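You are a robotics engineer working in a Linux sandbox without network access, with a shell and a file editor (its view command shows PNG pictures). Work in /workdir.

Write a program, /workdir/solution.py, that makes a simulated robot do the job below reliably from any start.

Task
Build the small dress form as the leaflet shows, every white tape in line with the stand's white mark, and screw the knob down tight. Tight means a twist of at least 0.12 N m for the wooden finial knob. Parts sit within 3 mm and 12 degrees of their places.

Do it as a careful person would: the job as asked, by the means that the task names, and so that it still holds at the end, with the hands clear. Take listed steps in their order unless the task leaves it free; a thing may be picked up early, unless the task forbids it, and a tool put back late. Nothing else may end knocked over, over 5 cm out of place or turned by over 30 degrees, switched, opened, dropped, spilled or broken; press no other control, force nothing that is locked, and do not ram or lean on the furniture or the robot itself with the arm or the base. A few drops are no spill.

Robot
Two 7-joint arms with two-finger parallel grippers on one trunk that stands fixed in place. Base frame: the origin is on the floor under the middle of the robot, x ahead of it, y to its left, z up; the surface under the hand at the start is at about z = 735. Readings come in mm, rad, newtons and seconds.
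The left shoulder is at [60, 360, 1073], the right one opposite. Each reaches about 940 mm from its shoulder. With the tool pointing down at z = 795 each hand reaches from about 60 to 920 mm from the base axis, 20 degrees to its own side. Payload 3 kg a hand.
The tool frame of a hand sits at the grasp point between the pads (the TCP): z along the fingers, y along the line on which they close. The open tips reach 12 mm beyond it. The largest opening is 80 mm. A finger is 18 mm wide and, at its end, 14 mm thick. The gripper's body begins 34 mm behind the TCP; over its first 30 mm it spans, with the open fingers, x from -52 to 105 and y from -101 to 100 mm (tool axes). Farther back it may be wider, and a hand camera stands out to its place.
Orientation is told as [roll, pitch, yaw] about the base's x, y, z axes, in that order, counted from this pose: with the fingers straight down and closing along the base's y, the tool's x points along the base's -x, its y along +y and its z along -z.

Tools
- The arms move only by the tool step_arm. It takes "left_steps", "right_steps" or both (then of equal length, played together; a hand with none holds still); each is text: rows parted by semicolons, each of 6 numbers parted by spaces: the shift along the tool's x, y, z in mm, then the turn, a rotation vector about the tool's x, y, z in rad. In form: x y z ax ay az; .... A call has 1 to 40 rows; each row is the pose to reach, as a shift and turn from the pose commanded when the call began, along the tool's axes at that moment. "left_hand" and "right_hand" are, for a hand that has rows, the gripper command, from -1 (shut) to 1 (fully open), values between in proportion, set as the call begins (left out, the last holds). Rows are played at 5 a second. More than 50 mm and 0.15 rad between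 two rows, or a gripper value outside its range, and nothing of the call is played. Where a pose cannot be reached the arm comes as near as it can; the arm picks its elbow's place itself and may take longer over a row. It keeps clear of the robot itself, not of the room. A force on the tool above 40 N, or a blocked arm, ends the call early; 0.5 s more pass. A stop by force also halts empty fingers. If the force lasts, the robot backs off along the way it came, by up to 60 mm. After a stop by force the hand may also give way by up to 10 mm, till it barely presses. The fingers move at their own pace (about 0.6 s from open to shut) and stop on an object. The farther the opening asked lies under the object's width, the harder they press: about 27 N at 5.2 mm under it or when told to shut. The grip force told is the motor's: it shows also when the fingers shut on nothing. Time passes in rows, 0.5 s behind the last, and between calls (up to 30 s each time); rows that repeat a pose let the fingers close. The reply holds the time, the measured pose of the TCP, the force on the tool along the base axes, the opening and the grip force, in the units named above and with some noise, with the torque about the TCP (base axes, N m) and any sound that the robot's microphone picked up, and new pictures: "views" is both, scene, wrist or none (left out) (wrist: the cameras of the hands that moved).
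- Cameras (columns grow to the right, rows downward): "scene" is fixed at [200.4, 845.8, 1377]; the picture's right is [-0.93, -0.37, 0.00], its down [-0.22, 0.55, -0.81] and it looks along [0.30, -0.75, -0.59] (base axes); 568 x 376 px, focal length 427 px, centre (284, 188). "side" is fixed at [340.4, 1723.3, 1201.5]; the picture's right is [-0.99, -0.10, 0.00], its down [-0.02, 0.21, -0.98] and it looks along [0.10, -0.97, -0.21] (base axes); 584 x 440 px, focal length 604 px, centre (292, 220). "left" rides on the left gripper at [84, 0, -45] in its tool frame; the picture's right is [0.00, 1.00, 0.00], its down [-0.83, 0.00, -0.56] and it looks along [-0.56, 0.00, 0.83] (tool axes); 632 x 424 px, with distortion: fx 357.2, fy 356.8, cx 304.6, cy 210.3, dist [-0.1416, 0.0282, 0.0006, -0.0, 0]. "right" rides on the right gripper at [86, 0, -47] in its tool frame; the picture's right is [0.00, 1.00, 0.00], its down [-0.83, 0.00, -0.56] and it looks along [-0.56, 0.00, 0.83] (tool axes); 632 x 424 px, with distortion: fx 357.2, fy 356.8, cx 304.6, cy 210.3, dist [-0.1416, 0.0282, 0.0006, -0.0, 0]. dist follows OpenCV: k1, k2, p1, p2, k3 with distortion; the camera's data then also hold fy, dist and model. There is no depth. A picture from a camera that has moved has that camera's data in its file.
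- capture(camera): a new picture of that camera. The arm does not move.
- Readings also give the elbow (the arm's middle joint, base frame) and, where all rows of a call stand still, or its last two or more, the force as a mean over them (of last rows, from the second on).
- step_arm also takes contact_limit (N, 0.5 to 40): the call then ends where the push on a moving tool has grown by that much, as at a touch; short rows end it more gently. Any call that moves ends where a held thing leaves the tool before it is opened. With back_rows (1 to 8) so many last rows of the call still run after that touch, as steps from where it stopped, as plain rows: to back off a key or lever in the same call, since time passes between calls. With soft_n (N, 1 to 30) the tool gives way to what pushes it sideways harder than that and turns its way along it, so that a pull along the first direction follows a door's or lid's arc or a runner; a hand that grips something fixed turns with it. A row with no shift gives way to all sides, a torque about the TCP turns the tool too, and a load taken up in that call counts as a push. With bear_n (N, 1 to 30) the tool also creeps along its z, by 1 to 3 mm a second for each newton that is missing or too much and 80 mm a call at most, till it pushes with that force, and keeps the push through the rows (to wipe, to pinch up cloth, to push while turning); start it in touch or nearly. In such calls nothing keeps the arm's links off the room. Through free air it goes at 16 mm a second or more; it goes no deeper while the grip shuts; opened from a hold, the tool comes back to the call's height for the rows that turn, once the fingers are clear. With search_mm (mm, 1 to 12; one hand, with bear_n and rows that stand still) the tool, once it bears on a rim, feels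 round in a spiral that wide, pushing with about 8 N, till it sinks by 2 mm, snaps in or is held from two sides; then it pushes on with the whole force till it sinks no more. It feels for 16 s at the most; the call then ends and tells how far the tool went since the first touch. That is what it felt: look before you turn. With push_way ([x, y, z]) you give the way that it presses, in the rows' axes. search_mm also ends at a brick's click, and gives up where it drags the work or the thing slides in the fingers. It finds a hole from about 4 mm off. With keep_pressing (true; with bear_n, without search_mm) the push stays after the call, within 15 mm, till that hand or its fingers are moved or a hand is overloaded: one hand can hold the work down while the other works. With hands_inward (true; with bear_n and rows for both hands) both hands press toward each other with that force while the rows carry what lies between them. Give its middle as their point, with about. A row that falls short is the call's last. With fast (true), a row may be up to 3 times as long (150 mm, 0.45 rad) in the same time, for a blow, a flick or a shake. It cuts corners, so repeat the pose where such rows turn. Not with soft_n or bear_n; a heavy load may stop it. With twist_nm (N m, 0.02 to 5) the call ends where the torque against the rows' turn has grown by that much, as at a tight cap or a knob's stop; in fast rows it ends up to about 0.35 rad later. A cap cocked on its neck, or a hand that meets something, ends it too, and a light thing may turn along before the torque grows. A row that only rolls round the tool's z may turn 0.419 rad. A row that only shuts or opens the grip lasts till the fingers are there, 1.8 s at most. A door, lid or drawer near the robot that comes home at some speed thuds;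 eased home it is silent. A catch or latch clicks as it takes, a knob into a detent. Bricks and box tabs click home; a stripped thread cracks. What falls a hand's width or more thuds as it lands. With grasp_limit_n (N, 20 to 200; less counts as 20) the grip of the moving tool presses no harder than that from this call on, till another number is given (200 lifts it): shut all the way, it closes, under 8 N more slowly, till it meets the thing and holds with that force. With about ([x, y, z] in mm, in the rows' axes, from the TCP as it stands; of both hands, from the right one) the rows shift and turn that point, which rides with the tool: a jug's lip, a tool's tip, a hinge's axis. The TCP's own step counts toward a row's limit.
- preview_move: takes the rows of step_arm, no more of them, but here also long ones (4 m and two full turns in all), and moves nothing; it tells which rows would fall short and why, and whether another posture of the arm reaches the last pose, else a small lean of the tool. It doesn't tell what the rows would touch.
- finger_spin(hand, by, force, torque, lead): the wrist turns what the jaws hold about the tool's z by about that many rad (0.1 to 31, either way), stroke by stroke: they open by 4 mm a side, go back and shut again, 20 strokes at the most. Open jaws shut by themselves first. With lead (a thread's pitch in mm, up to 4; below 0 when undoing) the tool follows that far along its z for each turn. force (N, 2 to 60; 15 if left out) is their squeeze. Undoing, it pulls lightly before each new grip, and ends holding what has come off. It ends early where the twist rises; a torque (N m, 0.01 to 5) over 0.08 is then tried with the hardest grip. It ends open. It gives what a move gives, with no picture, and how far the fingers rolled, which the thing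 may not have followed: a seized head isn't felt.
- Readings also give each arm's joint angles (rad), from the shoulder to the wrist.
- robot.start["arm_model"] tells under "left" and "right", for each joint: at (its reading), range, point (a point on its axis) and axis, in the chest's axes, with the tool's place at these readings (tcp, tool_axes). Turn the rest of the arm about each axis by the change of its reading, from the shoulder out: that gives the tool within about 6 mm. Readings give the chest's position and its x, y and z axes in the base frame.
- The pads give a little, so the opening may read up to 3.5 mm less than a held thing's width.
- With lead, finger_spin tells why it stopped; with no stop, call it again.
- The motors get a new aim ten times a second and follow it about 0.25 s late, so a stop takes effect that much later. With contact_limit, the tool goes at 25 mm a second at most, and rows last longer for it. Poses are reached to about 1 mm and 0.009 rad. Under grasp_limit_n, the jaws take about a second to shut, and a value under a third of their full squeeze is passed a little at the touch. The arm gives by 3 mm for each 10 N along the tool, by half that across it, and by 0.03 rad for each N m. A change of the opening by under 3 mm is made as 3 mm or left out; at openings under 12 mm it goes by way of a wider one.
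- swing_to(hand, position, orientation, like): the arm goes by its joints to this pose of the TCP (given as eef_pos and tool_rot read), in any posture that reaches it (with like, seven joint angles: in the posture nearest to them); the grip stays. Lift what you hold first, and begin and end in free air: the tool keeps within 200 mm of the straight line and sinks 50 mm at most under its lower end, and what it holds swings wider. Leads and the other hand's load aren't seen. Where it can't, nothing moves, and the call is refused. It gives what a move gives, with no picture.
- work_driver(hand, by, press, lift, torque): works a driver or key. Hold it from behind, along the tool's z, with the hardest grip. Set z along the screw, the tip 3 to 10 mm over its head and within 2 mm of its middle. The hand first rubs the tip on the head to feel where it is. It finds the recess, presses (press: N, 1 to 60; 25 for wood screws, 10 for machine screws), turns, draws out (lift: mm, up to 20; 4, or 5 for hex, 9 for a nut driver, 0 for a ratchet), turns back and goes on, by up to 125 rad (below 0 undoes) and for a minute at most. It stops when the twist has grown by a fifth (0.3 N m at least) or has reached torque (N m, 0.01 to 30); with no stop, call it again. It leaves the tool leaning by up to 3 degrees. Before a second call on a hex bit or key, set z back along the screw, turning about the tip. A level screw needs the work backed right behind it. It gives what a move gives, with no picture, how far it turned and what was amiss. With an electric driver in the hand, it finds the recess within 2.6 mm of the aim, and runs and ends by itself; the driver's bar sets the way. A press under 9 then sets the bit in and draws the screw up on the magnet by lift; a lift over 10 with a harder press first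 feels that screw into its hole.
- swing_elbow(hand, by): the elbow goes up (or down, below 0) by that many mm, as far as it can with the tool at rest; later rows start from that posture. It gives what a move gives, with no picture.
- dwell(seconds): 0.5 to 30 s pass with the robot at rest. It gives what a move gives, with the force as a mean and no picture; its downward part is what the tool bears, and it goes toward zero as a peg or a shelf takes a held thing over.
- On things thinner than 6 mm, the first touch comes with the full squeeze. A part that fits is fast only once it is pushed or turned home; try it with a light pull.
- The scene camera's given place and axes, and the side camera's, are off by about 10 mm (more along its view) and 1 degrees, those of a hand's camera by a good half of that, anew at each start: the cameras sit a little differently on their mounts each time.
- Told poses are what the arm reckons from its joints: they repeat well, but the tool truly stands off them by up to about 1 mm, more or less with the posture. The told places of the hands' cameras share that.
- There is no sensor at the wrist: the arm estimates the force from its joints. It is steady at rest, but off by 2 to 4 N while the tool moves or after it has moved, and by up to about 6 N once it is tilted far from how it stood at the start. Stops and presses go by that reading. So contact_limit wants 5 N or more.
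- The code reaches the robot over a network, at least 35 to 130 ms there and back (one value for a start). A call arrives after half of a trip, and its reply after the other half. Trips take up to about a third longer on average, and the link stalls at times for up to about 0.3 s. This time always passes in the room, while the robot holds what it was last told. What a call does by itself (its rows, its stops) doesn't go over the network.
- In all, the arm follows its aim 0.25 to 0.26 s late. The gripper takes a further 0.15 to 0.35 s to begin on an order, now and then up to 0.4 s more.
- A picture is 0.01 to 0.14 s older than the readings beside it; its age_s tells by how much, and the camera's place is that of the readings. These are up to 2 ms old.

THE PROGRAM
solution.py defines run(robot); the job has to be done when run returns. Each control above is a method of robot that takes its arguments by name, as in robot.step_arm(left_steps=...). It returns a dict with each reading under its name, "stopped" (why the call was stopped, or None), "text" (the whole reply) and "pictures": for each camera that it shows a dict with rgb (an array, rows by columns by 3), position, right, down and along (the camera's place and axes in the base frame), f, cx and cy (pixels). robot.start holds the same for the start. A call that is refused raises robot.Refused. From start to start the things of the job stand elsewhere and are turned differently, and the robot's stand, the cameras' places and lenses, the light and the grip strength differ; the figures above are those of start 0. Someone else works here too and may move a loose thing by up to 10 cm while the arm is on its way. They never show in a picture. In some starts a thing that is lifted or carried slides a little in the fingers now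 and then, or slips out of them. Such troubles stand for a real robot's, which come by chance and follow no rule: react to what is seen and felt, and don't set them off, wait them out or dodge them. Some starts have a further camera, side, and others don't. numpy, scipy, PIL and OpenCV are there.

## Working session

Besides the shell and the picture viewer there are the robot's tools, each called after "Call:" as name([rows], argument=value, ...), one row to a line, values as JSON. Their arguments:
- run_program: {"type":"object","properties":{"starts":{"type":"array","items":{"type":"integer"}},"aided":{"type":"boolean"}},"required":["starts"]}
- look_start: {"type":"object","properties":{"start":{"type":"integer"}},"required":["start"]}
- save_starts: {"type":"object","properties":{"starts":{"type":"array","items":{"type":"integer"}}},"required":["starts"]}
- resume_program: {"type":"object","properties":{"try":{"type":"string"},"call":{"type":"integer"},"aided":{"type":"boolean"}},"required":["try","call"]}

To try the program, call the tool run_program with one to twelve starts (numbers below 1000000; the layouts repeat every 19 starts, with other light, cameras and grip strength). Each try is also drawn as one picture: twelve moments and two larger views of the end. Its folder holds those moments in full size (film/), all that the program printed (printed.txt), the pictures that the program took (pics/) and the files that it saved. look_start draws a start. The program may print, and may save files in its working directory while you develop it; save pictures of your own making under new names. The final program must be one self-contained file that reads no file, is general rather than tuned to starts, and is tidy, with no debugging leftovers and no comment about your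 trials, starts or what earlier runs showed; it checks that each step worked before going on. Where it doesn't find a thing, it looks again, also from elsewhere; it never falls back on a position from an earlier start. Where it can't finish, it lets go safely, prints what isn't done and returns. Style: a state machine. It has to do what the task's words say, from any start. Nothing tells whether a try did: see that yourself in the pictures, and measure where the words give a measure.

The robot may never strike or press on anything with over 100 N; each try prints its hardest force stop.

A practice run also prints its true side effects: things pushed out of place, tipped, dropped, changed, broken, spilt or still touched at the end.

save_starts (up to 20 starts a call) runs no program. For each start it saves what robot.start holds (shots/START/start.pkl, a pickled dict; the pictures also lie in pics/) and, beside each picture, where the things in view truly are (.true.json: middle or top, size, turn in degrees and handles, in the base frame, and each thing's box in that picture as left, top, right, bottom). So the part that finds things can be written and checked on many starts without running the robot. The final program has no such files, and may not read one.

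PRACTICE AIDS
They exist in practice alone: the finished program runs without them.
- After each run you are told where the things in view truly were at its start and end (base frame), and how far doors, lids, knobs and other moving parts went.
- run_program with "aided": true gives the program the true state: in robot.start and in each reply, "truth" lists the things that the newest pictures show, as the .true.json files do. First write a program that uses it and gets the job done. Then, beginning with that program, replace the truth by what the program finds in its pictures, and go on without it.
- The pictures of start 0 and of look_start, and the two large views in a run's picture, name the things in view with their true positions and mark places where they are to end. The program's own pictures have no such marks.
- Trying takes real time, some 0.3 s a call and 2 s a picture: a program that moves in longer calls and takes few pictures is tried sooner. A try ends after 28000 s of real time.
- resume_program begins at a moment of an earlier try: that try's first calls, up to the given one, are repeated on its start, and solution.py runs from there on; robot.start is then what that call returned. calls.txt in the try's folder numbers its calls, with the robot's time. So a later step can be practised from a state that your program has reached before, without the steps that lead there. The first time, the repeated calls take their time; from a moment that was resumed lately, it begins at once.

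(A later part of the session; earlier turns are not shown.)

```bash
cd /workdir && wc -l src/*.py && cat build.py && cat src/00_head.py src/10_shapes.py
```

```text
   97 src/00_head.py
  154 src/10_shapes.py
  280 src/20_vision.py
  347 src/30_find.py
  217 src/40_arm.py
  210 src/50_plan.py
  530 src/60_job.py
 1835 total
import glob,sys,re
code=''.join(open(f).read() for f in sorted(glob.glob('/workdir/src/*.py')))
if 'final' in sys.argv: code=''.join(l for l in code.splitlines(True) if not l.rstrip().endswith('#dbg'))
else: code+=open('/workdir/debug_part.py').read()
for extra in sys.argv[1:]:
    if extra.endswith('.pkl'):
        import pickle,os; d=pickle.load(open(extra,'rb')); k=re.search(r'start(\d+)',extra)[1]; d['start']=pickle.load(open(sorted(glob.glob(f'/workdir/runs/*_start{k}/start.pkl'))[-1],'rb')); d['start'].pop('pictures',0)
        if os.environ.get('STATE'): d['state']=os.environ['STATE']
        code+='\nRESUME=pickle.loads(%r)\n'%pickle.dumps(d)
    if extra.endswith('.py'): code+='\n'+open(extra).read()
open('/workdir/solution.py','w').write(code); compile(code,'solution.py','exec'); print(len(code.splitlines()),'lines')
"""Builds the small dress form: threads the parts on the stand's rod and screws the knob down.

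Lengths are in mm, angles in rad, poses are 4 x 4 matrices in the robot's base frame.
"""
import copy
import itertools
from collections import Counter, namedtuple
from enum import Enum, auto

import cv2
import numpy as np
from scipy.spatial.transform import Rotation

TABLE_Z = 735.0
BOARD_Z = 741.0
BOARD_SIZE = np.array([360.0, 880.0])
UP = np.array([0.0, 0.0, 1.0])
TOOL_DOWN = np.diag([-1.0, 1.0, -1.0])
DEGREE = np.pi / 180


# ---------------------------------------------------------------- geometry

def turn(vector):
    return cv2.Rodrigues(np.array(vector, float))[0]


def frame(position=(0, 0, 0), axes=np.eye(3)):
    pose = np.eye(4)
    pose[:3, :3], pose[:3, 3] = axes, position
    return pose


def inverse(pose):
    return frame(-pose[:3, 3] @ pose[:3, :3], pose[:3, :3].T)


def apply(pose, points):
    return np.asarray(points, float) @ pose[:3, :3].T + pose[:3, 3]


def turn_vector(axes):
    return cv2.Rodrigues(np.ascontiguousarray(axes))[0].ravel()


def offset(pose, origin):
    """Shift and turn that lead from origin to pose, along the base's axes."""
    return np.r_[pose[:3, 3] - origin[:3, 3], turn_vector(pose[:3, :3] @ origin[:3, :3].T)]


def nudged(pose, step):
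    """The pose after a shift and a turn about its own origin, along the base's axes."""
    return frame(pose[:3, 3] + step[:3], turn(step[3:6]) @ pose[:3, :3])


def shifted(pose, shift):
    return frame(pose[:3, 3] + shift, pose[:3, :3])


def at_height(pose, z):
    return shifted(pose, (z - pose[2, 3]) * UP)


def upright(position, yaw):
    return frame(position, turn(yaw * UP))


def tool_pose(position, yaw=0.0, pitch=0.0, roll=0.0):
    return frame(position, Rotation.from_euler("xyz", [roll, pitch, yaw]).as_matrix() @ TOOL_DOWN)


def yaw_of(pose):
    return np.arctan2(pose[1, 0] - pose[0, 1], pose[0, 0] + pose[1, 1])


def tilt_of(pose):
    return np.arccos(np.clip(pose[2, 2], -1, 1))


def wrap(angle):
    return (angle + np.pi) % (2 * np.pi) - np.pi


def norm(vectors):
    return np.linalg.norm(vectors, axis=-1)


def box(*spans):
    """The corners of a box with these spans along x, y and z."""
    return np.array(list(itertools.product(*spans)), float)


def apart(pose, other):
    """Distance of two poses as seen from above."""
    return norm(pose[:2, 3] - other[:2, 3])


# ---------------------------------------------------------------- the kit

OUTLINE, CREASE, DARK, LIGHT = range(4)
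Edge = namedtuple("Edge", "points ways kind colour")
AROUND = np.linspace(0, 2 * np.pi, 48, endpoint=False)


def ring(height, half_length, front=None, back=None, power=2.4):
    """A level circle or superellipse round the z axis; the front is toward -y."""
    if front is None:
        front, back, power = half_length, half_length, 2.0
    c, s = np.cos(AROUND), np.sin(AROUND)
    x = half_length * np.sign(c) * np.abs(c) ** (2 / power)
    y = np.where(s < 0, -front, back) * np.abs(s) ** (2 / power)
    return np.c_[x, y, np.full(len(x), height)]


def oblong(height, half_x, y0, y1, count=5):
    """Points along the sides of a level rectangle, anticlockwise, and the ways along them."""
    corners = np.array([[-half_x, y0, height], [half_x, y0, height], [half_x, y1, height], [-half_x, y1, height]])
    ways = np.roll(corners, -1, 0) - corners
    points = corners[:, None] + np.linspace(0.25, 0.75, count)[:, None] * ways[:, None]
    return points.reshape(-1, 3), np.repeat(ways / norm(ways)[:, None], count, 0)


def loop(points):
    """A closed line's points and the ways along it."""
    ways = np.roll(points, -1, 0) - np.roll(points, 1, 0)
    return points, ways / norm(ways)[:, None]


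class Shape:
    """A body lofted through rings. Its origin is at the foot of its axis, which is that of its hole."""

    def __init__(self, name, colour, rings, bore=None, taped=False, soft=False, flat_top=True):
        self.name, self.colour, self.taped, self.soft, self.flat_top = name, colour, taped, soft, flat_top
        self.skin = np.array([ring(*row) for row in rings])
        self.points = self.skin.reshape(-1, 3)
        low, high = self.points.min(0), self.points.max(0)
        self.size, self.middle, self.height = high - low, (high + low) / 2, high[2]
        self.tape = None
        if taped:
            self.bore = oblong(self.height, 5.3, -3.3, 3.3)
            self.tape = np.array([0.0, self.skin[-1, :, 1].min() + 4.2, self.height])
        else:
            self.bore = loop(ring(self.height, bore)[::2]) if bore else None

    def edges(self, eye, project):
        """The edges that a camera at eye sees."""
        pixels = project(self.points).astype(np.float32)
        hull = cv2.convexHull(pixels, clockwise=True, returnPoints=False).ravel()
        ahead = np.roll(hull, -1)
        lengths = norm(pixels[ahead] - pixels[hull])
        ends = np.cumsum(lengths)
        along = (np.arange(72) + 0.5) / 72 * ends[-1]
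        side = np.searchsorted(ends, along)
        a, b = hull[side], ahead[side]
        ways = self.points[b] - self.points[a]
        points = self.points[b] - ways * ((ends[side] - along) / lengths[side])[:, None]
        solid = np.abs(a // len(AROUND) - b // len(AROUND)) <= 1
        found = [Edge(points[solid], ways[solid], OUTLINE, self.colour)]
        if eye[2] > self.height + 8:
            if self.flat_top:
                rim, ways = loop(self.skin[-1])
                facing = np.einsum("ij,ij->i", np.cross(ways, UP), eye - rim) > 0.35 * (eye[2] - self.height)
                found.append(Edge(rim[facing], ways[facing], CREASE, self.colour))
            if self.bore:
                found.append(Edge(*self.bore, DARK, self.colour))
        return found


def uncovered(edges, project, covers, margin=3):
    """What is left of edges a margin of pixels beside some convex bodies."""
    sides = []
    for body in covers:
        corners = cv2.convexHull(project(body).astype(np.float32), clockwise=True)[:, 0]
        ways = np.roll(corners, -1, 0) - corners
        sides.append((corners, ways[:, ::-1] * [-1, 1] / (norm(ways)[:, None] + 1e-9)))
    for edge in edges:
        pixels, clear = project(edge.points), np.ones(len(edge.points), bool)
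        for corners, normals in sides:
            clear &= (pixels @ normals.T - (corners * normals).sum(1)).max(1) > margin
        yield edge._replace(points=edge.points[clear], ways=edge.ways[clear])


class Knob(Shape):
    """A ball on a collar, with a hole that shows from below."""

    HOLE = loop(ring(0, 2.7)[::-3])
    COLLAR = [(0, 9.4), (4, 9.4)]
    BALL = [(7, 9.5), (10, 12.6), (14, 13.2), (18, 13.4), (22, 13.1), (25, 11.9), (28, 8.9), (31, 4)]

    def __init__(self, colour):
        super().__init__("knob", colour, self.COLLAR + self.BALL, flat_top=False)
        self.collar, self.ball = (Shape("", colour, rings, flat_top=False) for rings in (self.COLLAR, self.BALL))

    def edges(self, eye, project):
        hole = [Edge(*self.HOLE, DARK, self.colour)] if eye[2] < -0.4 * norm(eye) else []
        return [*uncovered(self.collar.edges(eye, project), project, [self.ball.points], 0),
                *uncovered(self.ball.edges(eye, project), project, [self.collar.points], 0), *hole]


# Half length, front and back of the torso every 10 mm from the hips up; a slice is 20 mm of it.
TORSO = [(41.8, 24.0, 27.8), (43.0, 25.8, 29.4), (42.5, 25.6, 28.6), (41.5, 25.3, 28.0), (38.4, 23.2, 25.6),
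         (35.5, 21.6, 23.0), (31.4, 21.3, 20.5), (30.5, 20.7, 19.6), (30.6, 21.0, 19.6), (33.4, 25.0, 20.4),
         (35.7, 27.5, 20.8), (37.3, 30.8, 21.3), (39.0, 31.4, 21.7), (41.2, 28.2, 21.5), (43.6, 24.6, 21.5)]
SHOULDERS = [(0, *TORSO[-1]), (6, 45.7, 23.5, 21.6), (11, 45.6, 21.7, 21.0, 2.33), (16, 36.7, 17.5, 18.7, 2.13),
             (22, 17.0, 13.5, 14.0, 2.0)]

# A colour is its hue and the spread of it in degrees, then the least and the greatest saturation.
WOOD = (21, 9, 0.25, 0.6)
FELTS = {"purple": (280, 25, 0.1, 1), "blue": (226, 20, 0.1, 1), "teal": (181, 22, 0.1, 1), "green": (116, 30, 0.1, 1),
         "yellow": (45, 8, 0.35, 1), "orange": (24, 8, 0.4, 1), "red": (2, 7, 0.25, 1)}
COLUMN = Shape("column", WOOD, [(0, 17), (4, 17), (22, 15.5), (35, 17), (40, 17)], bore=6.8)
SLICES = [Shape(name + " slice", colour, [(10 * k, *TORSO[2 * i + k]) for k in range(3)], taped=True, soft=True)
          for i, (name, colour) in enumerate(FELTS.items())]
PINK = Shape("pink slice", (347, 9, 0.15, 0.55), SHOULDERS, taped=True, soft=True, flat_top=False)
NECK = Shape("neck", (39, 14, 0.11, 0.4), [(0, 13), (8, 12), (16, 13)], bore=7.3, soft=True)
CAP = Shape("neck cap", (39, 10, 0.35, 1), [(0, 16), (7, 16), (9.5, 13), (11, 8)], bore=2.8, flat_top=False)
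KNOB = Knob(WOOD)

# The leaflet's order, and the height of each part's foot over the foot of the stand.
ORDER = [COLUMN, *SLICES, PINK, NECK, CAP, KNOB]
SEAT = dict(zip(ORDER, np.cumsum([18] + [shape.height - 0.1 * shape.soft for shape in ORDER[:-1]])))
ROD_TOP = 256.0
TIP_Z = BOARD_Z + ROD_TOP


class Stand(Shape):
    """The black foot with its white mark, under the parts that are on it already.

    The grey rod hardly shows against the board, so it is only known from the foot.
    """

    MARK = np.array([[0.0, -56.2, 11.5], [0.0, -21.8, 18.0]])
    ROD = np.r_[ring(18, 5.5), ring(ROD_TOP, 5.5)]

    def __init__(self, stacked=()):
        super().__init__("stand", None, [(0, 54), (3, 56.2), (10, 56.2), (18, 17)], flat_top=False)
        self.tape = self.MARK[0] + 0.3 * (self.MARK[1] - self.MARK[0])
        self.stacked = list(stacked)
        self.bodies = [shape.points + SEAT[shape] * UP for shape in stacked] + [self.ROD]

    def edges(self, eye, project):
        line, way = np.linspace(*self.MARK, 12)[1:-1], self.MARK[1] - self.MARK[0]
        foot = [Edge(line + [2.8 * side, 0, 0], np.tile(side * way, (len(line), 1)), LIGHT, None) for side in (1, -1)]
        foot.append(super().edges(eye, project)[0]._replace(kind=DARK))
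        found = list(uncovered(foot, project, self.bodies))
        for level, shape in enumerate(self.stacked):
            seat = SEAT[shape] * UP
            outline = shape.edges(eye - seat, lambda points: project(points + seat))[0]
            found += uncovered([outline._replace(points=outline.points + seat)], project, self.bodies[level + 1:])
        return found
```

```bash
cd /workdir && cat src/20_vision.py
```

```text
# ---------------------------------------------------------------- pictures

class View:
    """One picture of a hand camera, with what is needed to measure in it."""

    def __init__(self, picture, camera):
        self.camera, self.rgb = camera, picture["rgb"]
        self.told = frame(picture["position"], np.c_[picture["right"], picture["down"], picture["along"]])
        self.focal = np.array([picture["f"], picture.get("fy", picture["f"])])
        self.centre = np.array([picture["cx"], picture["cy"]])
        self.dist = np.array(picture.get("dist", [0.0] * 5), float)
        self.hidden = np.zeros(self.rgb.shape[:2], np.uint8)
        self.layers = None

    @property
    def pose(self):
        return self.told @ self.camera.correction

    def bare(self, origin=np.eye(4)):
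        """The same picture with nothing hidden, measuring in the frame of origin."""
        view = copy.copy(self)
        view.told, view.hidden = inverse(origin) @ self.told, np.zeros_like(self.hidden)
        return view

    def without(self, bodies):
        """The same picture with some convex bodies hidden as well."""
        view = copy.copy(self)
        view.hidden = self.hidden.copy()
        for body in bodies:
            view.hide(body)
        return view

    def local(self, points):
        pose = self.pose
        return (points - pose[:3, 3]) @ pose[:3, :3]

    def pixels(self, local):
        xy = local[..., :2] / np.maximum(local[..., 2:], 1.0)
        r2 = np.minimum((xy ** 2).sum(-1, keepdims=True), 2.5)
        k1, k2, p1, p2, k3 = self.dist
        skew = np.array([p2, p1])
        bent = xy * (1 + r2 * (k1 + r2 * (k2 + r2 * k3)) + 2 * (xy @ skew)[..., None]) + r2 * skew
        return bent * self.focal + self.centre

    def project(self, points):
        return self.pixels(self.local(np.asarray(points, float)))

    def rays(self, pixels):
        matrix = np.array([[self.focal[0], 0, self.centre[0]], [0, self.focal[1], self.centre[1]], [0, 0, 1]])
        xy = cv2.undistortPoints(np.array(pixels, float).reshape(-1, 1, 2), matrix, self.dist)[:, 0]
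        return np.c_[xy, np.ones(len(xy))] @ self.pose[:3, :3].T

    def on_level(self, pixels, z):
        """Where the pixels' rays meet the level z; rays that point upward end far away."""
        rays, eye = self.rays(pixels), self.pose[:3, 3]
        return eye + rays * ((z - eye[2]) / np.minimum(rays[:, 2], -0.02))[:, None]

    def scale(self, point):
        """Pixels per mm at a point."""
        return self.focal[0] / max(self.local(np.asarray(point, float))[2], 30.0)

    def hide(self, points, margin=3):
        """Marks the pixels behind a convex body as not to be measured."""
        hull = cv2.convexHull(np.clip(self.project(points), -2000, 2000).astype(np.int32))
        cv2.fillConvexPoly(self.hidden, hull, 1)
        cv2.polylines(self.hidden, [hull], True, 1, 2 * margin)

    def shows(self, pixels, border=3):
        rows, columns = self.hidden.shape
        inside = np.all((pixels >= border) & (pixels < np.array([columns, rows]) - border), -1)
        u, v = np.clip(pixels, 0, [columns - 1, rows - 1]).astype(int).T
        return inside & (self.hidden[v, u] == 0)

    def sample(self, pixels):
        """Lab colour and balanced RGB at an array of pixels."""
        if self.layers is None:
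            rgb = cv2.GaussianBlur(self.rgb.astype(np.float32), (0, 0), 0.6) * self.camera.balance
            self.layers = cv2.cvtColor(np.clip(rgb / 255, 0, 1), cv2.COLOR_RGB2Lab), rgb
        if pixels is None:
            return self.layers
        where = np.atleast_3d(pixels).astype(np.float32) if pixels.ndim == 3 else pixels[None].astype(np.float32)
        found = [cv2.remap(layer, where, None, cv2.INTER_LINEAR, borderMode=cv2.BORDER_REPLICATE)
                 for layer in self.layers]
        return found if pixels.ndim == 3 else [layer[0] for layer in found]


class Camera:
    """What is learnt about a hand camera: its colour balance and how it really sits on its mount."""

    def __init__(self):
        self.correction, self.calibrated = np.eye(4), False
        self.balance = np.ones(3, np.float32)

    def balance_on(self, views):
        """The board is the coolest grey of any size in the pictures."""
        small = [cv2.resize(view.rgb[:300], None, fx=1 / 8, fy=1 / 8, interpolation=cv2.INTER_AREA) for view in views]
        rgb = np.concatenate([image.reshape(-1, 3) for image in small]).astype(float)
        rgb = rgb[(rgb.min(1) > 30) & (rgb.max(1) < 240)]
        tint = np.log(rgb / rgb[:, 1:2])
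        warmth = tint[:, 0] - tint[:, 2]
        low, high = np.percentile(warmth, [5, 25])
        self.balance = np.exp(-np.median(tint[(warmth >= low) & (warmth <= high)], 0)).astype(np.float32)
        for view in views:
            view.layers = None


def ramp(value, low, high):
    return np.clip((value - low) / (high - low), 0, 1)


def hue_and_saturation(rgb):
    hsv = cv2.cvtColor(np.atleast_3d(rgb) if rgb.ndim == 3 else rgb[None], cv2.COLOR_RGB2HSV).reshape(rgb.shape)
    return hsv[..., 0], hsv[..., 1] * hsv[..., 2] / (hsv[..., 2] + 8)


def likeness(rgb, colour):
    """How much colours look like a part's, from 0 to 1. A colour of None is black."""
    hue, saturation = hue_and_saturation(rgb)
    if colour is None:
        return ramp(saturation, 0.45, 0.3)
    wanted, width, palest, richest = colour
    return (ramp(np.abs((hue - wanted + 180) % 360 - 180), 1.6 * width, width)
            * ramp(saturation, 0.6 * palest, 1.2 * palest) * ramp(saturation, richest + 0.08, richest))


# ---------------------------------------------------------------- fitting shapes to pictures

Match = namedtuple("Match", "thing view reach points normals pixels weights kinds")
FREE = np.array([30, 30, 10, 0.35, 0.35, 1.0])
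FLAT = np.array([30, 30, 0.2, 0.002, 0.002, 1.0])
MOUNT = np.array([10, 10, 12, 0.015, 0.015, 0.015])
SQUASH_SPREAD = 0.008
FINEST_REACH = 0.7
STEPS = np.arange(-20, 21)
SLOPE = np.array([(STEPS - at) * np.exp(-0.5 * ((STEPS - at) / 1.8) ** 2) for at in STEPS[5:-5]]) / 3.24
INSIDE = np.array([(STEPS < at - 1) & (STEPS >= at - 5) for at in STEPS[5:-5]]) / 4.0
OUTSIDE = INSIDE[::-1, ::-1]


class Thing:
    """A shape at a pose that is known to within a spread.

    A soft thing in the fingers is squashed along an axis of its own.
    """

    def __init__(self, shape, pose, spread=FREE):
        self.shape, self.pose = shape, pose
        self.expected, self.spread = pose, spread
        self.squash, self.expected_squash, self.squash_axis = 0.0, 0.0, None
        self.ignored = []
        self.support, self.matches = 0.0, []

    def stretch(self, points):
        """How far each point moves when the thing is squashed flat."""
        if self.squash_axis is None:
            return np.zeros_like(points)
        return -np.outer((points - self.shape.middle) @ self.squash_axis, self.squash_axis)

    def place(self, points):
        return apply(self.pose, points + self.squash * self.stretch(points))

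    @property
    def middle(self):
        return apply(self.pose, self.shape.middle)

    @property
    def hull(self):
        return self.place(self.shape.points)

    def match(self, view, reach):
        """Looks for the shape's edges in the view, up to reach pixels across where they should be."""
        eye = apply(inverse(self.pose), view.pose[:3, 3])
        edges = self.shape.edges(eye, lambda points: view.project(self.place(points)))
        points, ways = np.concatenate([edge.points for edge in edges]), np.concatenate([edge.ways for edge in edges])
        owners = np.repeat(np.arange(len(edges)), [len(edge.points) for edge in edges])
        kinds = np.array([edge.kind for edge in edges])[owners]
        pixels = view.project(self.place(points))
        along = view.project(self.place(points + 0.02 * ways / norm(ways)[:, None])) - pixels
        normals = along[:, ::-1] * [-1, 1] / (norm(along)[:, None] + 1e-9)
        keep = view.shows(pixels) & ~np.isin(kinds, self.ignored)
        if keep.sum() < 8:
            return None
        points, owners, kinds, pixels, normals = points[keep], owners[keep], kinds[keep], pixels[keep], normals[keep]
        step = max(0.5, reach / 14)
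        lab, rgb = view.sample(pixels[:, None] + step * STEPS[:, None] * normals[:, None])
        rise = SLOPE @ lab
        strength = norm(rise * [0.7, 1, 1])
        like = np.concatenate([likeness(rgb[owners == owner], edges[owner].colour) for owner in np.unique(owners)])
        inside, outside = like @ INSIDE.T, like @ OUTSIDE.T
        kind = kinds[:, None]
        strength = np.select([kind == OUTLINE, kind == CREASE, kind == DARK],
                             [strength * (0.2 + inside) * (1.3 - outside) / 1.56, strength * inside,
                              np.maximum(rise[..., 0], 0) * (0.2 + outside)], np.maximum(-rise[..., 0], 0))
        peaks = (strength[:, 1:-1] >= strength[:, :-2]) & (strength[:, 1:-1] > strength[:, 2:])
        nearness = np.exp(-0.5 * (step * STEPS[6:-6] / reach) ** 2)
        score = np.sqrt(strength[:, 1:-1]) * peaks * nearness
        best, rows = score.argmax(1) + 1, np.arange(len(score))
        pure = np.where(kind >= DARK, np.abs(rise[..., 0]), norm(rise * [0.7, 1, 1]))
        before, peak, after = (pure[rows, best + i] for i in (-1, 0, 1))
        fine = np.clip(0.5 * (after - before) / np.maximum(2 * peak - before - after, 1e-3), -1, 1)
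        found = pixels + (step * (STEPS[5:-5][best] + fine))[:, None] * normals
        weights = ramp(strength[rows, best], 0.6, 5.0) * (score.max(1) > 0) * view.shows(found)
        if reach > 4:
            weights *= kinds != CREASE
        return Match(self, view, reach, points, normals, found, weights, kinds)


def misses(match):
    """How far, in pixels, each of the model's edge points is from the edge found for it."""
    return np.einsum("ij,ij->i", match.view.project(match.thing.place(match.points)) - match.pixels, match.normals)


def adjust(matches, things, cameras, tolerance):
    """One robust Gauss-Newton step on the things' poses and squash and on the cameras' mounts.

    Pictures tell nothing of a round thing's spin about its axis, so that is kept as it is.
    """
    first = {id(item): 7 * i for i, item in enumerate([*things, *cameras])}
    hessian, slope = np.zeros((7 * len(first),) * 2), np.zeros(7 * len(first))
    for item in [*things, *cameras]:
        if isinstance(item, Camera):
            drift, spread = np.r_[offset(item.correction, np.eye(4)), 0], MOUNT
        else:
            drift, spread = np.r_[offset(item.pose, item.expected), item.squash - item.expected_squash], item.spread
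        own, stiffness = first[id(item)] + np.arange(7), np.r_[spread, SQUASH_SPREAD] ** -2.0
        hessian[own, own] += stiffness
        slope[own] += stiffness * drift
        if isinstance(item, Thing) and item.shape.tape is None:
            hessian[np.ix_(own[3:6], own[3:6])] += np.outer(item.pose[:3, 2], item.pose[:3, 2]) / 0.002 ** 2
    for match in matches:
        thing, view, miss = match.thing, match.view, misses(match)
        world = thing.place(match.points)
        local = view.local(world)
        here = view.pixels(local)
        pull = np.stack([((view.pixels(local + 0.01 * axis) - here) * match.normals).sum(1) / 0.01
                         for axis in np.eye(3)], 1)
        push = pull @ view.pose[:3, :3].T
        blocks = [push, np.cross(world - thing.pose[:3, 3], push),
                  (push * (thing.stretch(match.points) @ thing.pose[:3, :3].T)).sum(1)]
        own = first[id(thing)] + np.arange(7)
        if id(view.camera) in first:
            axes = view.camera.correction[:3, :3].T
            blocks += [-pull @ axes, -np.cross(local, pull) @ axes]
            own = np.r_[own, first[id(view.camera)] + np.arange(6)]
        jacobian = np.column_stack(blocks)
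        weights = match.weights / (1 + (miss / tolerance) ** 2) ** 2 / (2 * tolerance) ** 2
        hessian[np.ix_(own, own)] += jacobian.T @ (jacobian * weights[:, None])
        slope[own] += jacobian.T @ (weights * miss)
    step = -np.linalg.solve(hessian, slope)
    for item in [*things, *cameras]:
        own = step[first[id(item)]:][:7]
        if isinstance(item, Camera):
            item.correction = nudged(item.correction, own)
        else:
            item.pose, item.squash = nudged(item.pose, own), np.clip(item.squash + own[6], 0, 0.45)


def fit(sightings, reach, cameras=()):
    """Fits things to the views that show them, from up to reach mm off; sightings are (thing, view) pairs.

    Each thing's support becomes the share of its edge points that lie on an edge in the pictures.
    """
    if not sightings:
        return
    things = list({id(thing): thing for thing, _ in sightings}.values())
    scales = np.array([view.scale(thing.middle) for thing, view in sightings])
    finest = np.clip(FINEST_REACH * scales, 2.0, 4.0)
    levels = int(np.ceil(np.log(max(1.0, *(reach * scales / finest))) / np.log(1.6)))
    for level in [0, *range(levels + 1), levels]:
        spans = np.maximum(reach * scales / 1.6 ** level, finest)
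        matches = [match for (thing, view), span in zip(sightings, spans) if (match := thing.match(view, span))]
        for _ in range(3):
            adjust(matches, things, cameras, 0.45 * np.median(spans))
    for thing in things:
        thing.matches = [match for match in matches if match.thing is thing]
        scores = [(np.sqrt(match.weights) * ramp(np.abs(misses(match)) / match.reach, 0.9, 0.45))[match.kinds != CREASE]
                  for match in thing.matches]
        thing.support = np.concatenate(scores).mean() if sum(map(len, scores)) >= 12 else 0.0
```

```bash
cd /workdir && cat src/30_find.py
```

```text
# ---------------------------------------------------------------- finding things

CELL, LEVEL = 2.5, BOARD_Z + 15
GRID_X, GRID_Y = np.arange(180, 950, CELL), np.arange(-900, 900, CELL)
GRID = np.stack(np.meshgrid(GRID_X, GRID_Y, indexing="ij"), -1)


def from_above(view, z):
    """The view's colours laid out on the level z over GRID, and where it shows that level."""
    points = np.dstack([GRID, np.full(GRID.shape[:2], z)])
    local = view.local(points)
    pixels = view.pixels(local)
    seen = view.shows(pixels.reshape(-1, 2), 1).reshape(GRID.shape[:2])
    seen &= (norm(local[..., :2]) < 1.4 * local[..., 2]) & (norm(local) < 2.0 * (view.pose[2, 3] - z))
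    return view.sample(pixels)[1], seen


def band_mean(values, seen, inner, outer):
    """Mean of the seen cells between two radii round each cell, and the share of them that is seen."""
    reach = int(outer / CELL)
    radius = CELL * np.hypot(*np.mgrid[-reach:reach + 1, -reach:reach + 1])
    kernel = ((radius >= inner) & (radius <= outer)).astype(np.float32)
    share = cv2.filter2D(seen.astype(np.float32), -1, kernel / kernel.sum())
    return cv2.filter2D((values * seen).astype(np.float32), -1, kernel / kernel.sum()) / (share + 1e-3), share


def guesses(view, level, shape, allowed, most=3):
    """Rough poses of blobs that have the shape's colour and size, the likeliest first."""
    rgb, seen = level
    length, width = shape.size[:2]
    if shape.colour is None:
        grey = rgb.max(-1)
        like = ramp(grey / np.median(grey[seen & allowed]), 0.8, 0.5) * likeness(rgb, None)
    else:
        like = likeness(rgb, shape.colour)
    body, share = band_mean(like, seen, 0.3 * width * (shape.colour is None), 0.45 * width)
    score = body - band_mean(like, seen, 0.5 * length + 8, 0.5 * length + 18)[0]
    if shape is NECK:
        wall = band_mean(rgb[..., 1], seen, 8, 12)[0]
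        hole = ramp(band_mean(rgb[..., 1], seen, 0, 4)[0] / (wall + 1), 0.9, 0.4)
        score = 0.5 * score + hole * band_mean(like, seen, 8, 12)[0]
    score = cv2.GaussianBlur(score * (share > 0.7) * allowed, (0, 0), 0.12 * width / CELL)
    for _ in range(most):
        peak = np.unravel_index(score.argmax(), score.shape)
        if score[peak] < 0.22:
            return
        near = norm(GRID - GRID[peak]) < 0.5 * length + 12
        score[near] = 0
        centre, yaw = GRID[peak], 0.0
        if shape.taped:
            mass = (like * seen)[near] + 1e-6
            centre = np.average(GRID[near], 0, mass)
            axis = np.linalg.eigh(np.cov(GRID[near].T, aweights=mass))[1][:, 1]
            yaw = np.arctan2(axis[1], axis[0])
        middle = view.on_level(view.project([*centre, LEVEL]), BOARD_Z + 0.6 * shape.height)[0]
        yield upright([*middle[:2], BOARD_Z], yaw)


def tape_contrast(thing, view):
    """How much whiter it is where the tape should be than beside it."""
    spots = thing.shape.tape + np.array([[x, y, 0] for x in (0, -8, 8) for y in (-1.5, 0, 1.5)])
    pixels = view.project(thing.place(spots))
    if not view.shows(pixels).all():
        return 0.0
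    white = view.sample(pixels)[1].min(1).reshape(3, 3).mean(1)
    return float(1 - white[1:].max() / (white[0] + 1))


def turned(thing, yaw):
    """The thing turned about its middle."""
    centre = frame(thing.shape.middle)
    return Thing(thing.shape, thing.pose @ centre @ upright((0, 0, 0), yaw) @ inverse(centre), thing.spread)


def best_taped(options, views):
    """Of several poses of a thing, the one that puts its tape on white."""
    return max(options, key=lambda option: sum(tape_contrast(option, view) for view in views))


def locate(shape, pose, views, reach):
    """Fits the shape to the views from a rough pose."""
    thing = Thing(shape, pose, FLAT)
    fit([(thing, view) for view in views], reach)
    if shape.tape is not None:
        thing = best_taped([turned(thing, yaw * DEGREE) for yaw in range(0, 360, 180 if shape.taped else 3)], views)
        fit([(thing, view) for view in views], 4)
    return thing


def sight(shape, guess, view):
    """Shadow and glare can draw a fit of the black foot aside, so a middling one is tried anew from all round."""
    first = best = locate(shape, guess, [view], 10)
    for shift in ring(0, 8)[::8]:
        if shape.colour is None and 0.35 < best.support < 0.75:
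            best = max(best, locate(shape, shifted(first.pose, shift), [view], 5), key=lambda thing: thing.support)
    return best


def in_sight(view, point):
    return view.shows(view.project([point]), 8)[0] and norm(view.local(point)) < 2.0 * (view.pose[2, 3] - point[2])


def board_cues(view):
    """Over GRID, how much lighter and warmer it gets along x and y and how grey it is; nan where it isn't seen."""
    rgb, seen = from_above(view, BOARD_Z)
    red, _, blue = np.where(seen, np.log(cv2.blur(rgb, (3, 3)) + 8).transpose(2, 0, 1), np.nan)
    tone = 3 * red - 2 * blue
    rises = [np.clip(np.roll(tone, -3, axis) - np.roll(tone, 3, axis), -0.2, 0.2) for axis in range(2)]
    return [*rises, ramp(np.abs(red - blue - 0.01), 0.1, 0.04)]


def find_board(views):
    """Pose of the middle of the board, with its length along y; it is grey, and darker than the table round it."""
    cues = np.ma.masked_invalid([board_cues(view) for view in views]).mean(0).filled(0)
    cells = CELL * np.mgrid[-110:111, -205:206].transpose(1, 2, 0)
    best = None
    for yaw in np.arange(-12, 13) * DEGREE:
        inside = ramp(beyond(upright((0, 0, 0), yaw), cells), 5, -5)
        score = sum(cv2.filter2D(cue, -1, kernel, borderType=cv2.BORDER_CONSTANT)
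                    for cue, kernel in zip(cues, [*np.gradient(-inside), 0.003 * inside]))
        peak = np.unravel_index(score.argmax(), score.shape)
        if best is None or score[peak] > best[0]:
            best = score[peak], upright([*GRID[peak], BOARD_Z], yaw)
    return best[1]


def beyond(board, xy):
    """How far points are outside the board's edge; negative on the board."""
    return (np.abs((np.asarray(xy) - board[:2, 3]) @ board[:2, :2]) - BOARD_SIZE / 2).max(-1)


def find_leaflet(views, board, things):
    """Points on the leaflet, which leans back from the front of the print that is seen behind the board."""
    local = (GRID - board[:2, 3]) @ board[:2, :2]
    behind = (local[..., 0] > BOARD_SIZE[0] / 2 + 12) & (np.abs(local[..., 1]) < BOARD_SIZE[1] / 2 + 40)
    for thing in things:
        behind &= norm(GRID - thing.middle[:2]) > thing.shape.size[0] / 2 + 25
    ink = np.zeros(GRID.shape[:2], bool)
    for view in views:
        rgb, seen = from_above(view, TABLE_Z)
        image = np.clip(rgb, 0, 255).astype(np.uint8)
        darker = (1 - (image + 1.0) / (cv2.medianBlur(image, 21) + 1.0)).max(-1) > 0.25
        ink |= darker & behind & (cv2.erode(seen.astype(np.uint8), np.ones((5, 5), np.uint8)) > 0)
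    count, labels = cv2.connectedComponents(cv2.dilate(ink.astype(np.uint8), np.ones((17, 17), np.uint8)))
    sizes = np.bincount(labels[ink], minlength=count)
    if sizes.max() < 150:
        return np.empty((0, 3))
    cells = np.argwhere(ink & (labels == sizes.argmax()))[:, ::-1].astype(np.int32)
    sheet = cv2.fillConvexPoly(np.zeros(ink.shape, np.uint8), cv2.convexHull(cells), 1)
    sheet = cv2.dilate(sheet, np.ones((7, 13), np.uint8))
    front = [(GRID_X[sheet[:, j].argmax()], GRID_Y[j]) for j in np.flatnonzero(sheet.any(0))[::5]]
    return np.array([[x + 0.45 * rise, y, TABLE_Z + rise] for x, y in front for rise in range(0, 281, 14)])


def colour_share(thing, view):
    """How much of the thing's top, or of its side if the top glares, has its colour."""
    skin = thing.shape.skin[[-1, len(thing.shape.skin) // 2], ::3] * [0.75, 0.75, 1]
    return likeness(view.sample(view.project(thing.place(skin)))[1], thing.shape.colour).mean(1).max()


def merit(thing, views):
    """How well a fitted thing agrees with the views, from 0 to 1."""
    return thing.support * min(1.0, 0.3 + np.mean([colour_share(thing, view) for view in views]))


def sightings_in(views, shapes, allowed):
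    """Every likely place of each shape in each view, as (view, thing) pairs."""
    found = []
    for view in views:
        level = from_above(view, LEVEL)
        found += [(view, sight(shape, pose, view)) for shape in shapes for pose in guesses(view, level, shape, allowed)]
    return [(view, thing) for view, thing in found if merit(thing, [view]) > 0.4]


def agree(sightings):
    """For each shape the sightings of the place that the views speak for most; no two share a place."""
    groups = []
    for view, thing in sightings:
        group = [(other_view, other) for other_view, other in sightings
                 if other.shape is thing.shape and apart(other.pose, thing.pose) < 30]
        views = {seen_in for seen_in, _ in sightings if in_sight(seen_in, thing.middle)} | {view}
        total = sum(merit(other, [other_view]) ** 3 for other_view, other in group)
        groups.append((total / (len(views) + 0.5), merit(thing, [view]), thing, group))
    chosen = {}
    for _, _, thing, group in sorted(groups, key=lambda entry: entry[:2], reverse=True):
        if thing.shape not in chosen and all(apart(thing.pose, other.pose) > 22 for other, _ in chosen.values()):
            chosen[thing.shape] = thing, group
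    return chosen


def lies_flat(pose):
    return tilt_of(pose) < 4 * DEGREE and abs(pose[2, 3] - BOARD_Z) < 2.5


def resolve(chosen, cameras=()):
    """Fits each thing to the views of the camera that saw it most, together with the mounts of these cameras."""
    things, matches, pairs = [], [], []
    for best, group in chosen.values():
        if best.shape.tape is not None:
            best = best_taped([other for _, other in group], [view for view, _ in group])
            group = [(view, other) for view, other in group
                     if abs(wrap(yaw_of(other.pose) - yaw_of(best.pose))) < 15 * DEGREE]
        thing = Thing(best.shape, best.pose, FLAT)
        things.append(thing)
        camera = Counter(view.camera for view, _ in group).most_common(1)[0][0]
        for view, other in group:
            if view.camera is camera:
                matches += [match._replace(thing=thing, points=apply(spin_between(other, best), match.points))
                            for match in other.matches]
                pairs.append((thing, view))
    if not things:
        return {}
    for tolerance in (20, 12, 7, 4, 2, 1, 1):
        adjust(matches, things, cameras, tolerance)
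    for thing in things:
        if thing.shape in ORDER[:-1]:
            flat, free = Thing(thing.shape, thing.pose, FLAT), Thing(thing.shape, thing.pose)
            for trial in (flat, free):
                fit([(trial, view) for other, view in pairs if other is thing], 4)
            if not lies_flat(free.pose) and free.support > max(0.5, flat.support + 0.05):
                thing.pose, thing.spread = free.pose, free.spread
    fit(pairs, 2, cameras)
    return {thing.shape: thing for thing in things}


def spin_between(thing, other):
    """The turn about its axis that tells two fits of a round thing apart; none for a thing with a front."""
    return upright((0, 0, 0), (thing.shape.tape is None) * (yaw_of(thing.pose) - yaw_of(other.pose)))


def find_bare_stand(views, allowed):
    shape = Stand()
    stand = resolve(agree(sightings_in(views, [shape], allowed))).get(shape)
    return stand and locate(shape, stand.pose, [view for view in views if in_sight(view, stand.middle)], 3)


def likely_places(views, allowed, shape, spacing, known=()):
    """The known places and, a spacing apart, those of the shape's likeliest blob in each view."""
    places = list(known)
    for view in views:
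        places += [pose for pose in guesses(view, from_above(view, LEVEL), shape, allowed, 1)
                   if all(apart(pose, other) > spacing for other in places)]
    return places


def find_loaded_stand(views, allowed, shape, last_pose):
    """The stand under its parts, which may hide the mark; it is tried at several angles in each likely place."""
    places, best = likely_places(views, allowed, shape, 8, [last_pose]), None
    for spin, place in itertools.product((0, 30, -30, 60, -60), places):
        stand = Thing(shape, upright(place[:3, 3], yaw_of(last_pose) + spin * DEGREE), FLAT)
        pairs = [(stand, view) for view in views if in_sight(view, stand.middle)]
        if pairs:
            fit(pairs, 12)
            best = stand if stand.support > (best.support if best else 0.55) else best
        if best and best.support > 0.72:
            break
    return best


# The tilts at which round parts come to rest when they fall over.
TOPPLES = {COLUMN: [90 * DEGREE], NECK: [90 * DEGREE], KNOB: [68 * DEGREE, 146 * DEGREE]}


def is_toppled(thing):
    return thing.shape in TOPPLES and tilt_of(thing.pose) > 40 * DEGREE


def resting(shape, place, tilt, yaw):
    """A thing that rests on the board at a tilt, with its middle over a place."""
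    pose = upright(place[:3, 3], yaw) @ frame(axes=turn([0, tilt, 0])) @ frame(-shape.middle)
    return Thing(shape, shifted(pose, (BOARD_Z - apply(pose, shape.points)[:, 2].min()) * UP), FREE if tilt else FLAT)


def find_toppled(views, allowed, shape):
    """The round part where it is seen to lie on its side or its head; None if it fits about as well upright."""
    stances = [(0, 0), *itertools.product(TOPPLES[shape], AROUND[::6])]
    best, highest = None, 0.6
    for place in likely_places(views, allowed, shape, 20):
        nearest = sorted((view for view in views if in_sight(view, place[:3, 3])),
                         key=lambda view: -view.scale(place[:3, 3]))
        own = [view for view in nearest if view.camera is nearest[0].camera][:4]
        for tilt, yaw in stances if own else ():
            thing = resting(shape, place, tilt, yaw)
            fit([(thing, view) for view in own], 8)
            worth = merit(thing, own) - 0.08 * is_toppled(thing)
            if worth > highest and abs(tilt_of(thing.pose) - tilt) < 25 * DEGREE:
                best, highest = thing, worth
                note('   topple', tilt, yaw, against(thing), worth)  #dbg
    return best if best and is_toppled(best) else None


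def find_parts(views, allowed, shapes):
    """The loose parts by their shapes; a round one that shows poorly or not at all may have fallen over."""
    found = resolve(agree(sightings_in(views, shapes, allowed)))
    for shape in shapes:
        if shape in TOPPLES and not (shape in found and found[shape].support > 0.85):
            vacant = allowed.copy()
            for other in found.values():
                if other.shape is not shape and other.support > 0.65:
                    vacant &= norm(GRID - other.middle[:2]) > other.shape.size[:2].min() / 2 + 8
            if thing := find_toppled(views, vacant, shape):
                found = {key: other for key, other in found.items() if norm(other.middle - thing.middle) > 20}
                found[shape] = thing
    return found


def refit(thing, view, reach):
    """The loose thing as a close view shows it, flat on the board unless it clearly isn't or has fallen over."""
    free = Thing(thing.shape, thing.pose, FLAT if thing.shape is KNOB or is_toppled(thing) else FREE)
    fit([(free, view)], reach)
    if is_toppled(thing):
        return free
    flat = Thing(thing.shape, upright([*free.pose[:2, 3], BOARD_Z], yaw_of(free.pose)), FLAT)
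    fit([(flat, view)], 3)
    return flat if lies_flat(free.pose) or flat.support > free.support - 0.12 else free


STEADY = np.array([1.0, 0.6, 0.7, 0.04, 0.025, 0.03])
SLIDING = np.array([8, 0.6, 8, 0.04, 0.3, 0.03])
SLIDES = [(0, 0, 0), (0, 8, 0), (9, 0, 0), (-9, 0, 0), (0, 0, 0.35), (0, 0, -0.35), (0, 6, 0.7), (0, 6, -0.7)]


def fit_in_hand(shape, pose, view, width, spread, ignored=()):
    """Fits the held thing in the tool's frame, centred between the pads and squashed to their width."""
    thing = Thing(shape, shifted(pose, [0, -apply(pose, shape.middle)[1], 0]), spread)
    thing.ignored = ignored
    if shape is KNOB:
        for body in finger_bodies(width):
            view.hide(body, 4)
    if shape.soft:
        thing.squash = thing.expected_squash = max(0.0, 1 - (width + 1.4) / np.ptp(thing.hull[:, 1]))
        thing.squash_axis = thing.pose[1, :3]
    fit([(thing, view)], 3 if spread is STEADY else 6)
    return thing


def find_in_hand(shape, expected, view, width):
    """The held thing in the tool's frame; it may have slid along the pads or turned between them."""
    best = fit_in_hand(shape, expected, view, width, STEADY)
    for along, down, pitch in SLIDES:
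        if best.support < 0.75:
            guess = frame((along, 0, down), turn([0, pitch, 0])) @ expected
            thing = fit_in_hand(shape, guess, view, width, SLIDING)
            best = thing if thing.support > best.support + 0.08 else best
    return best
```

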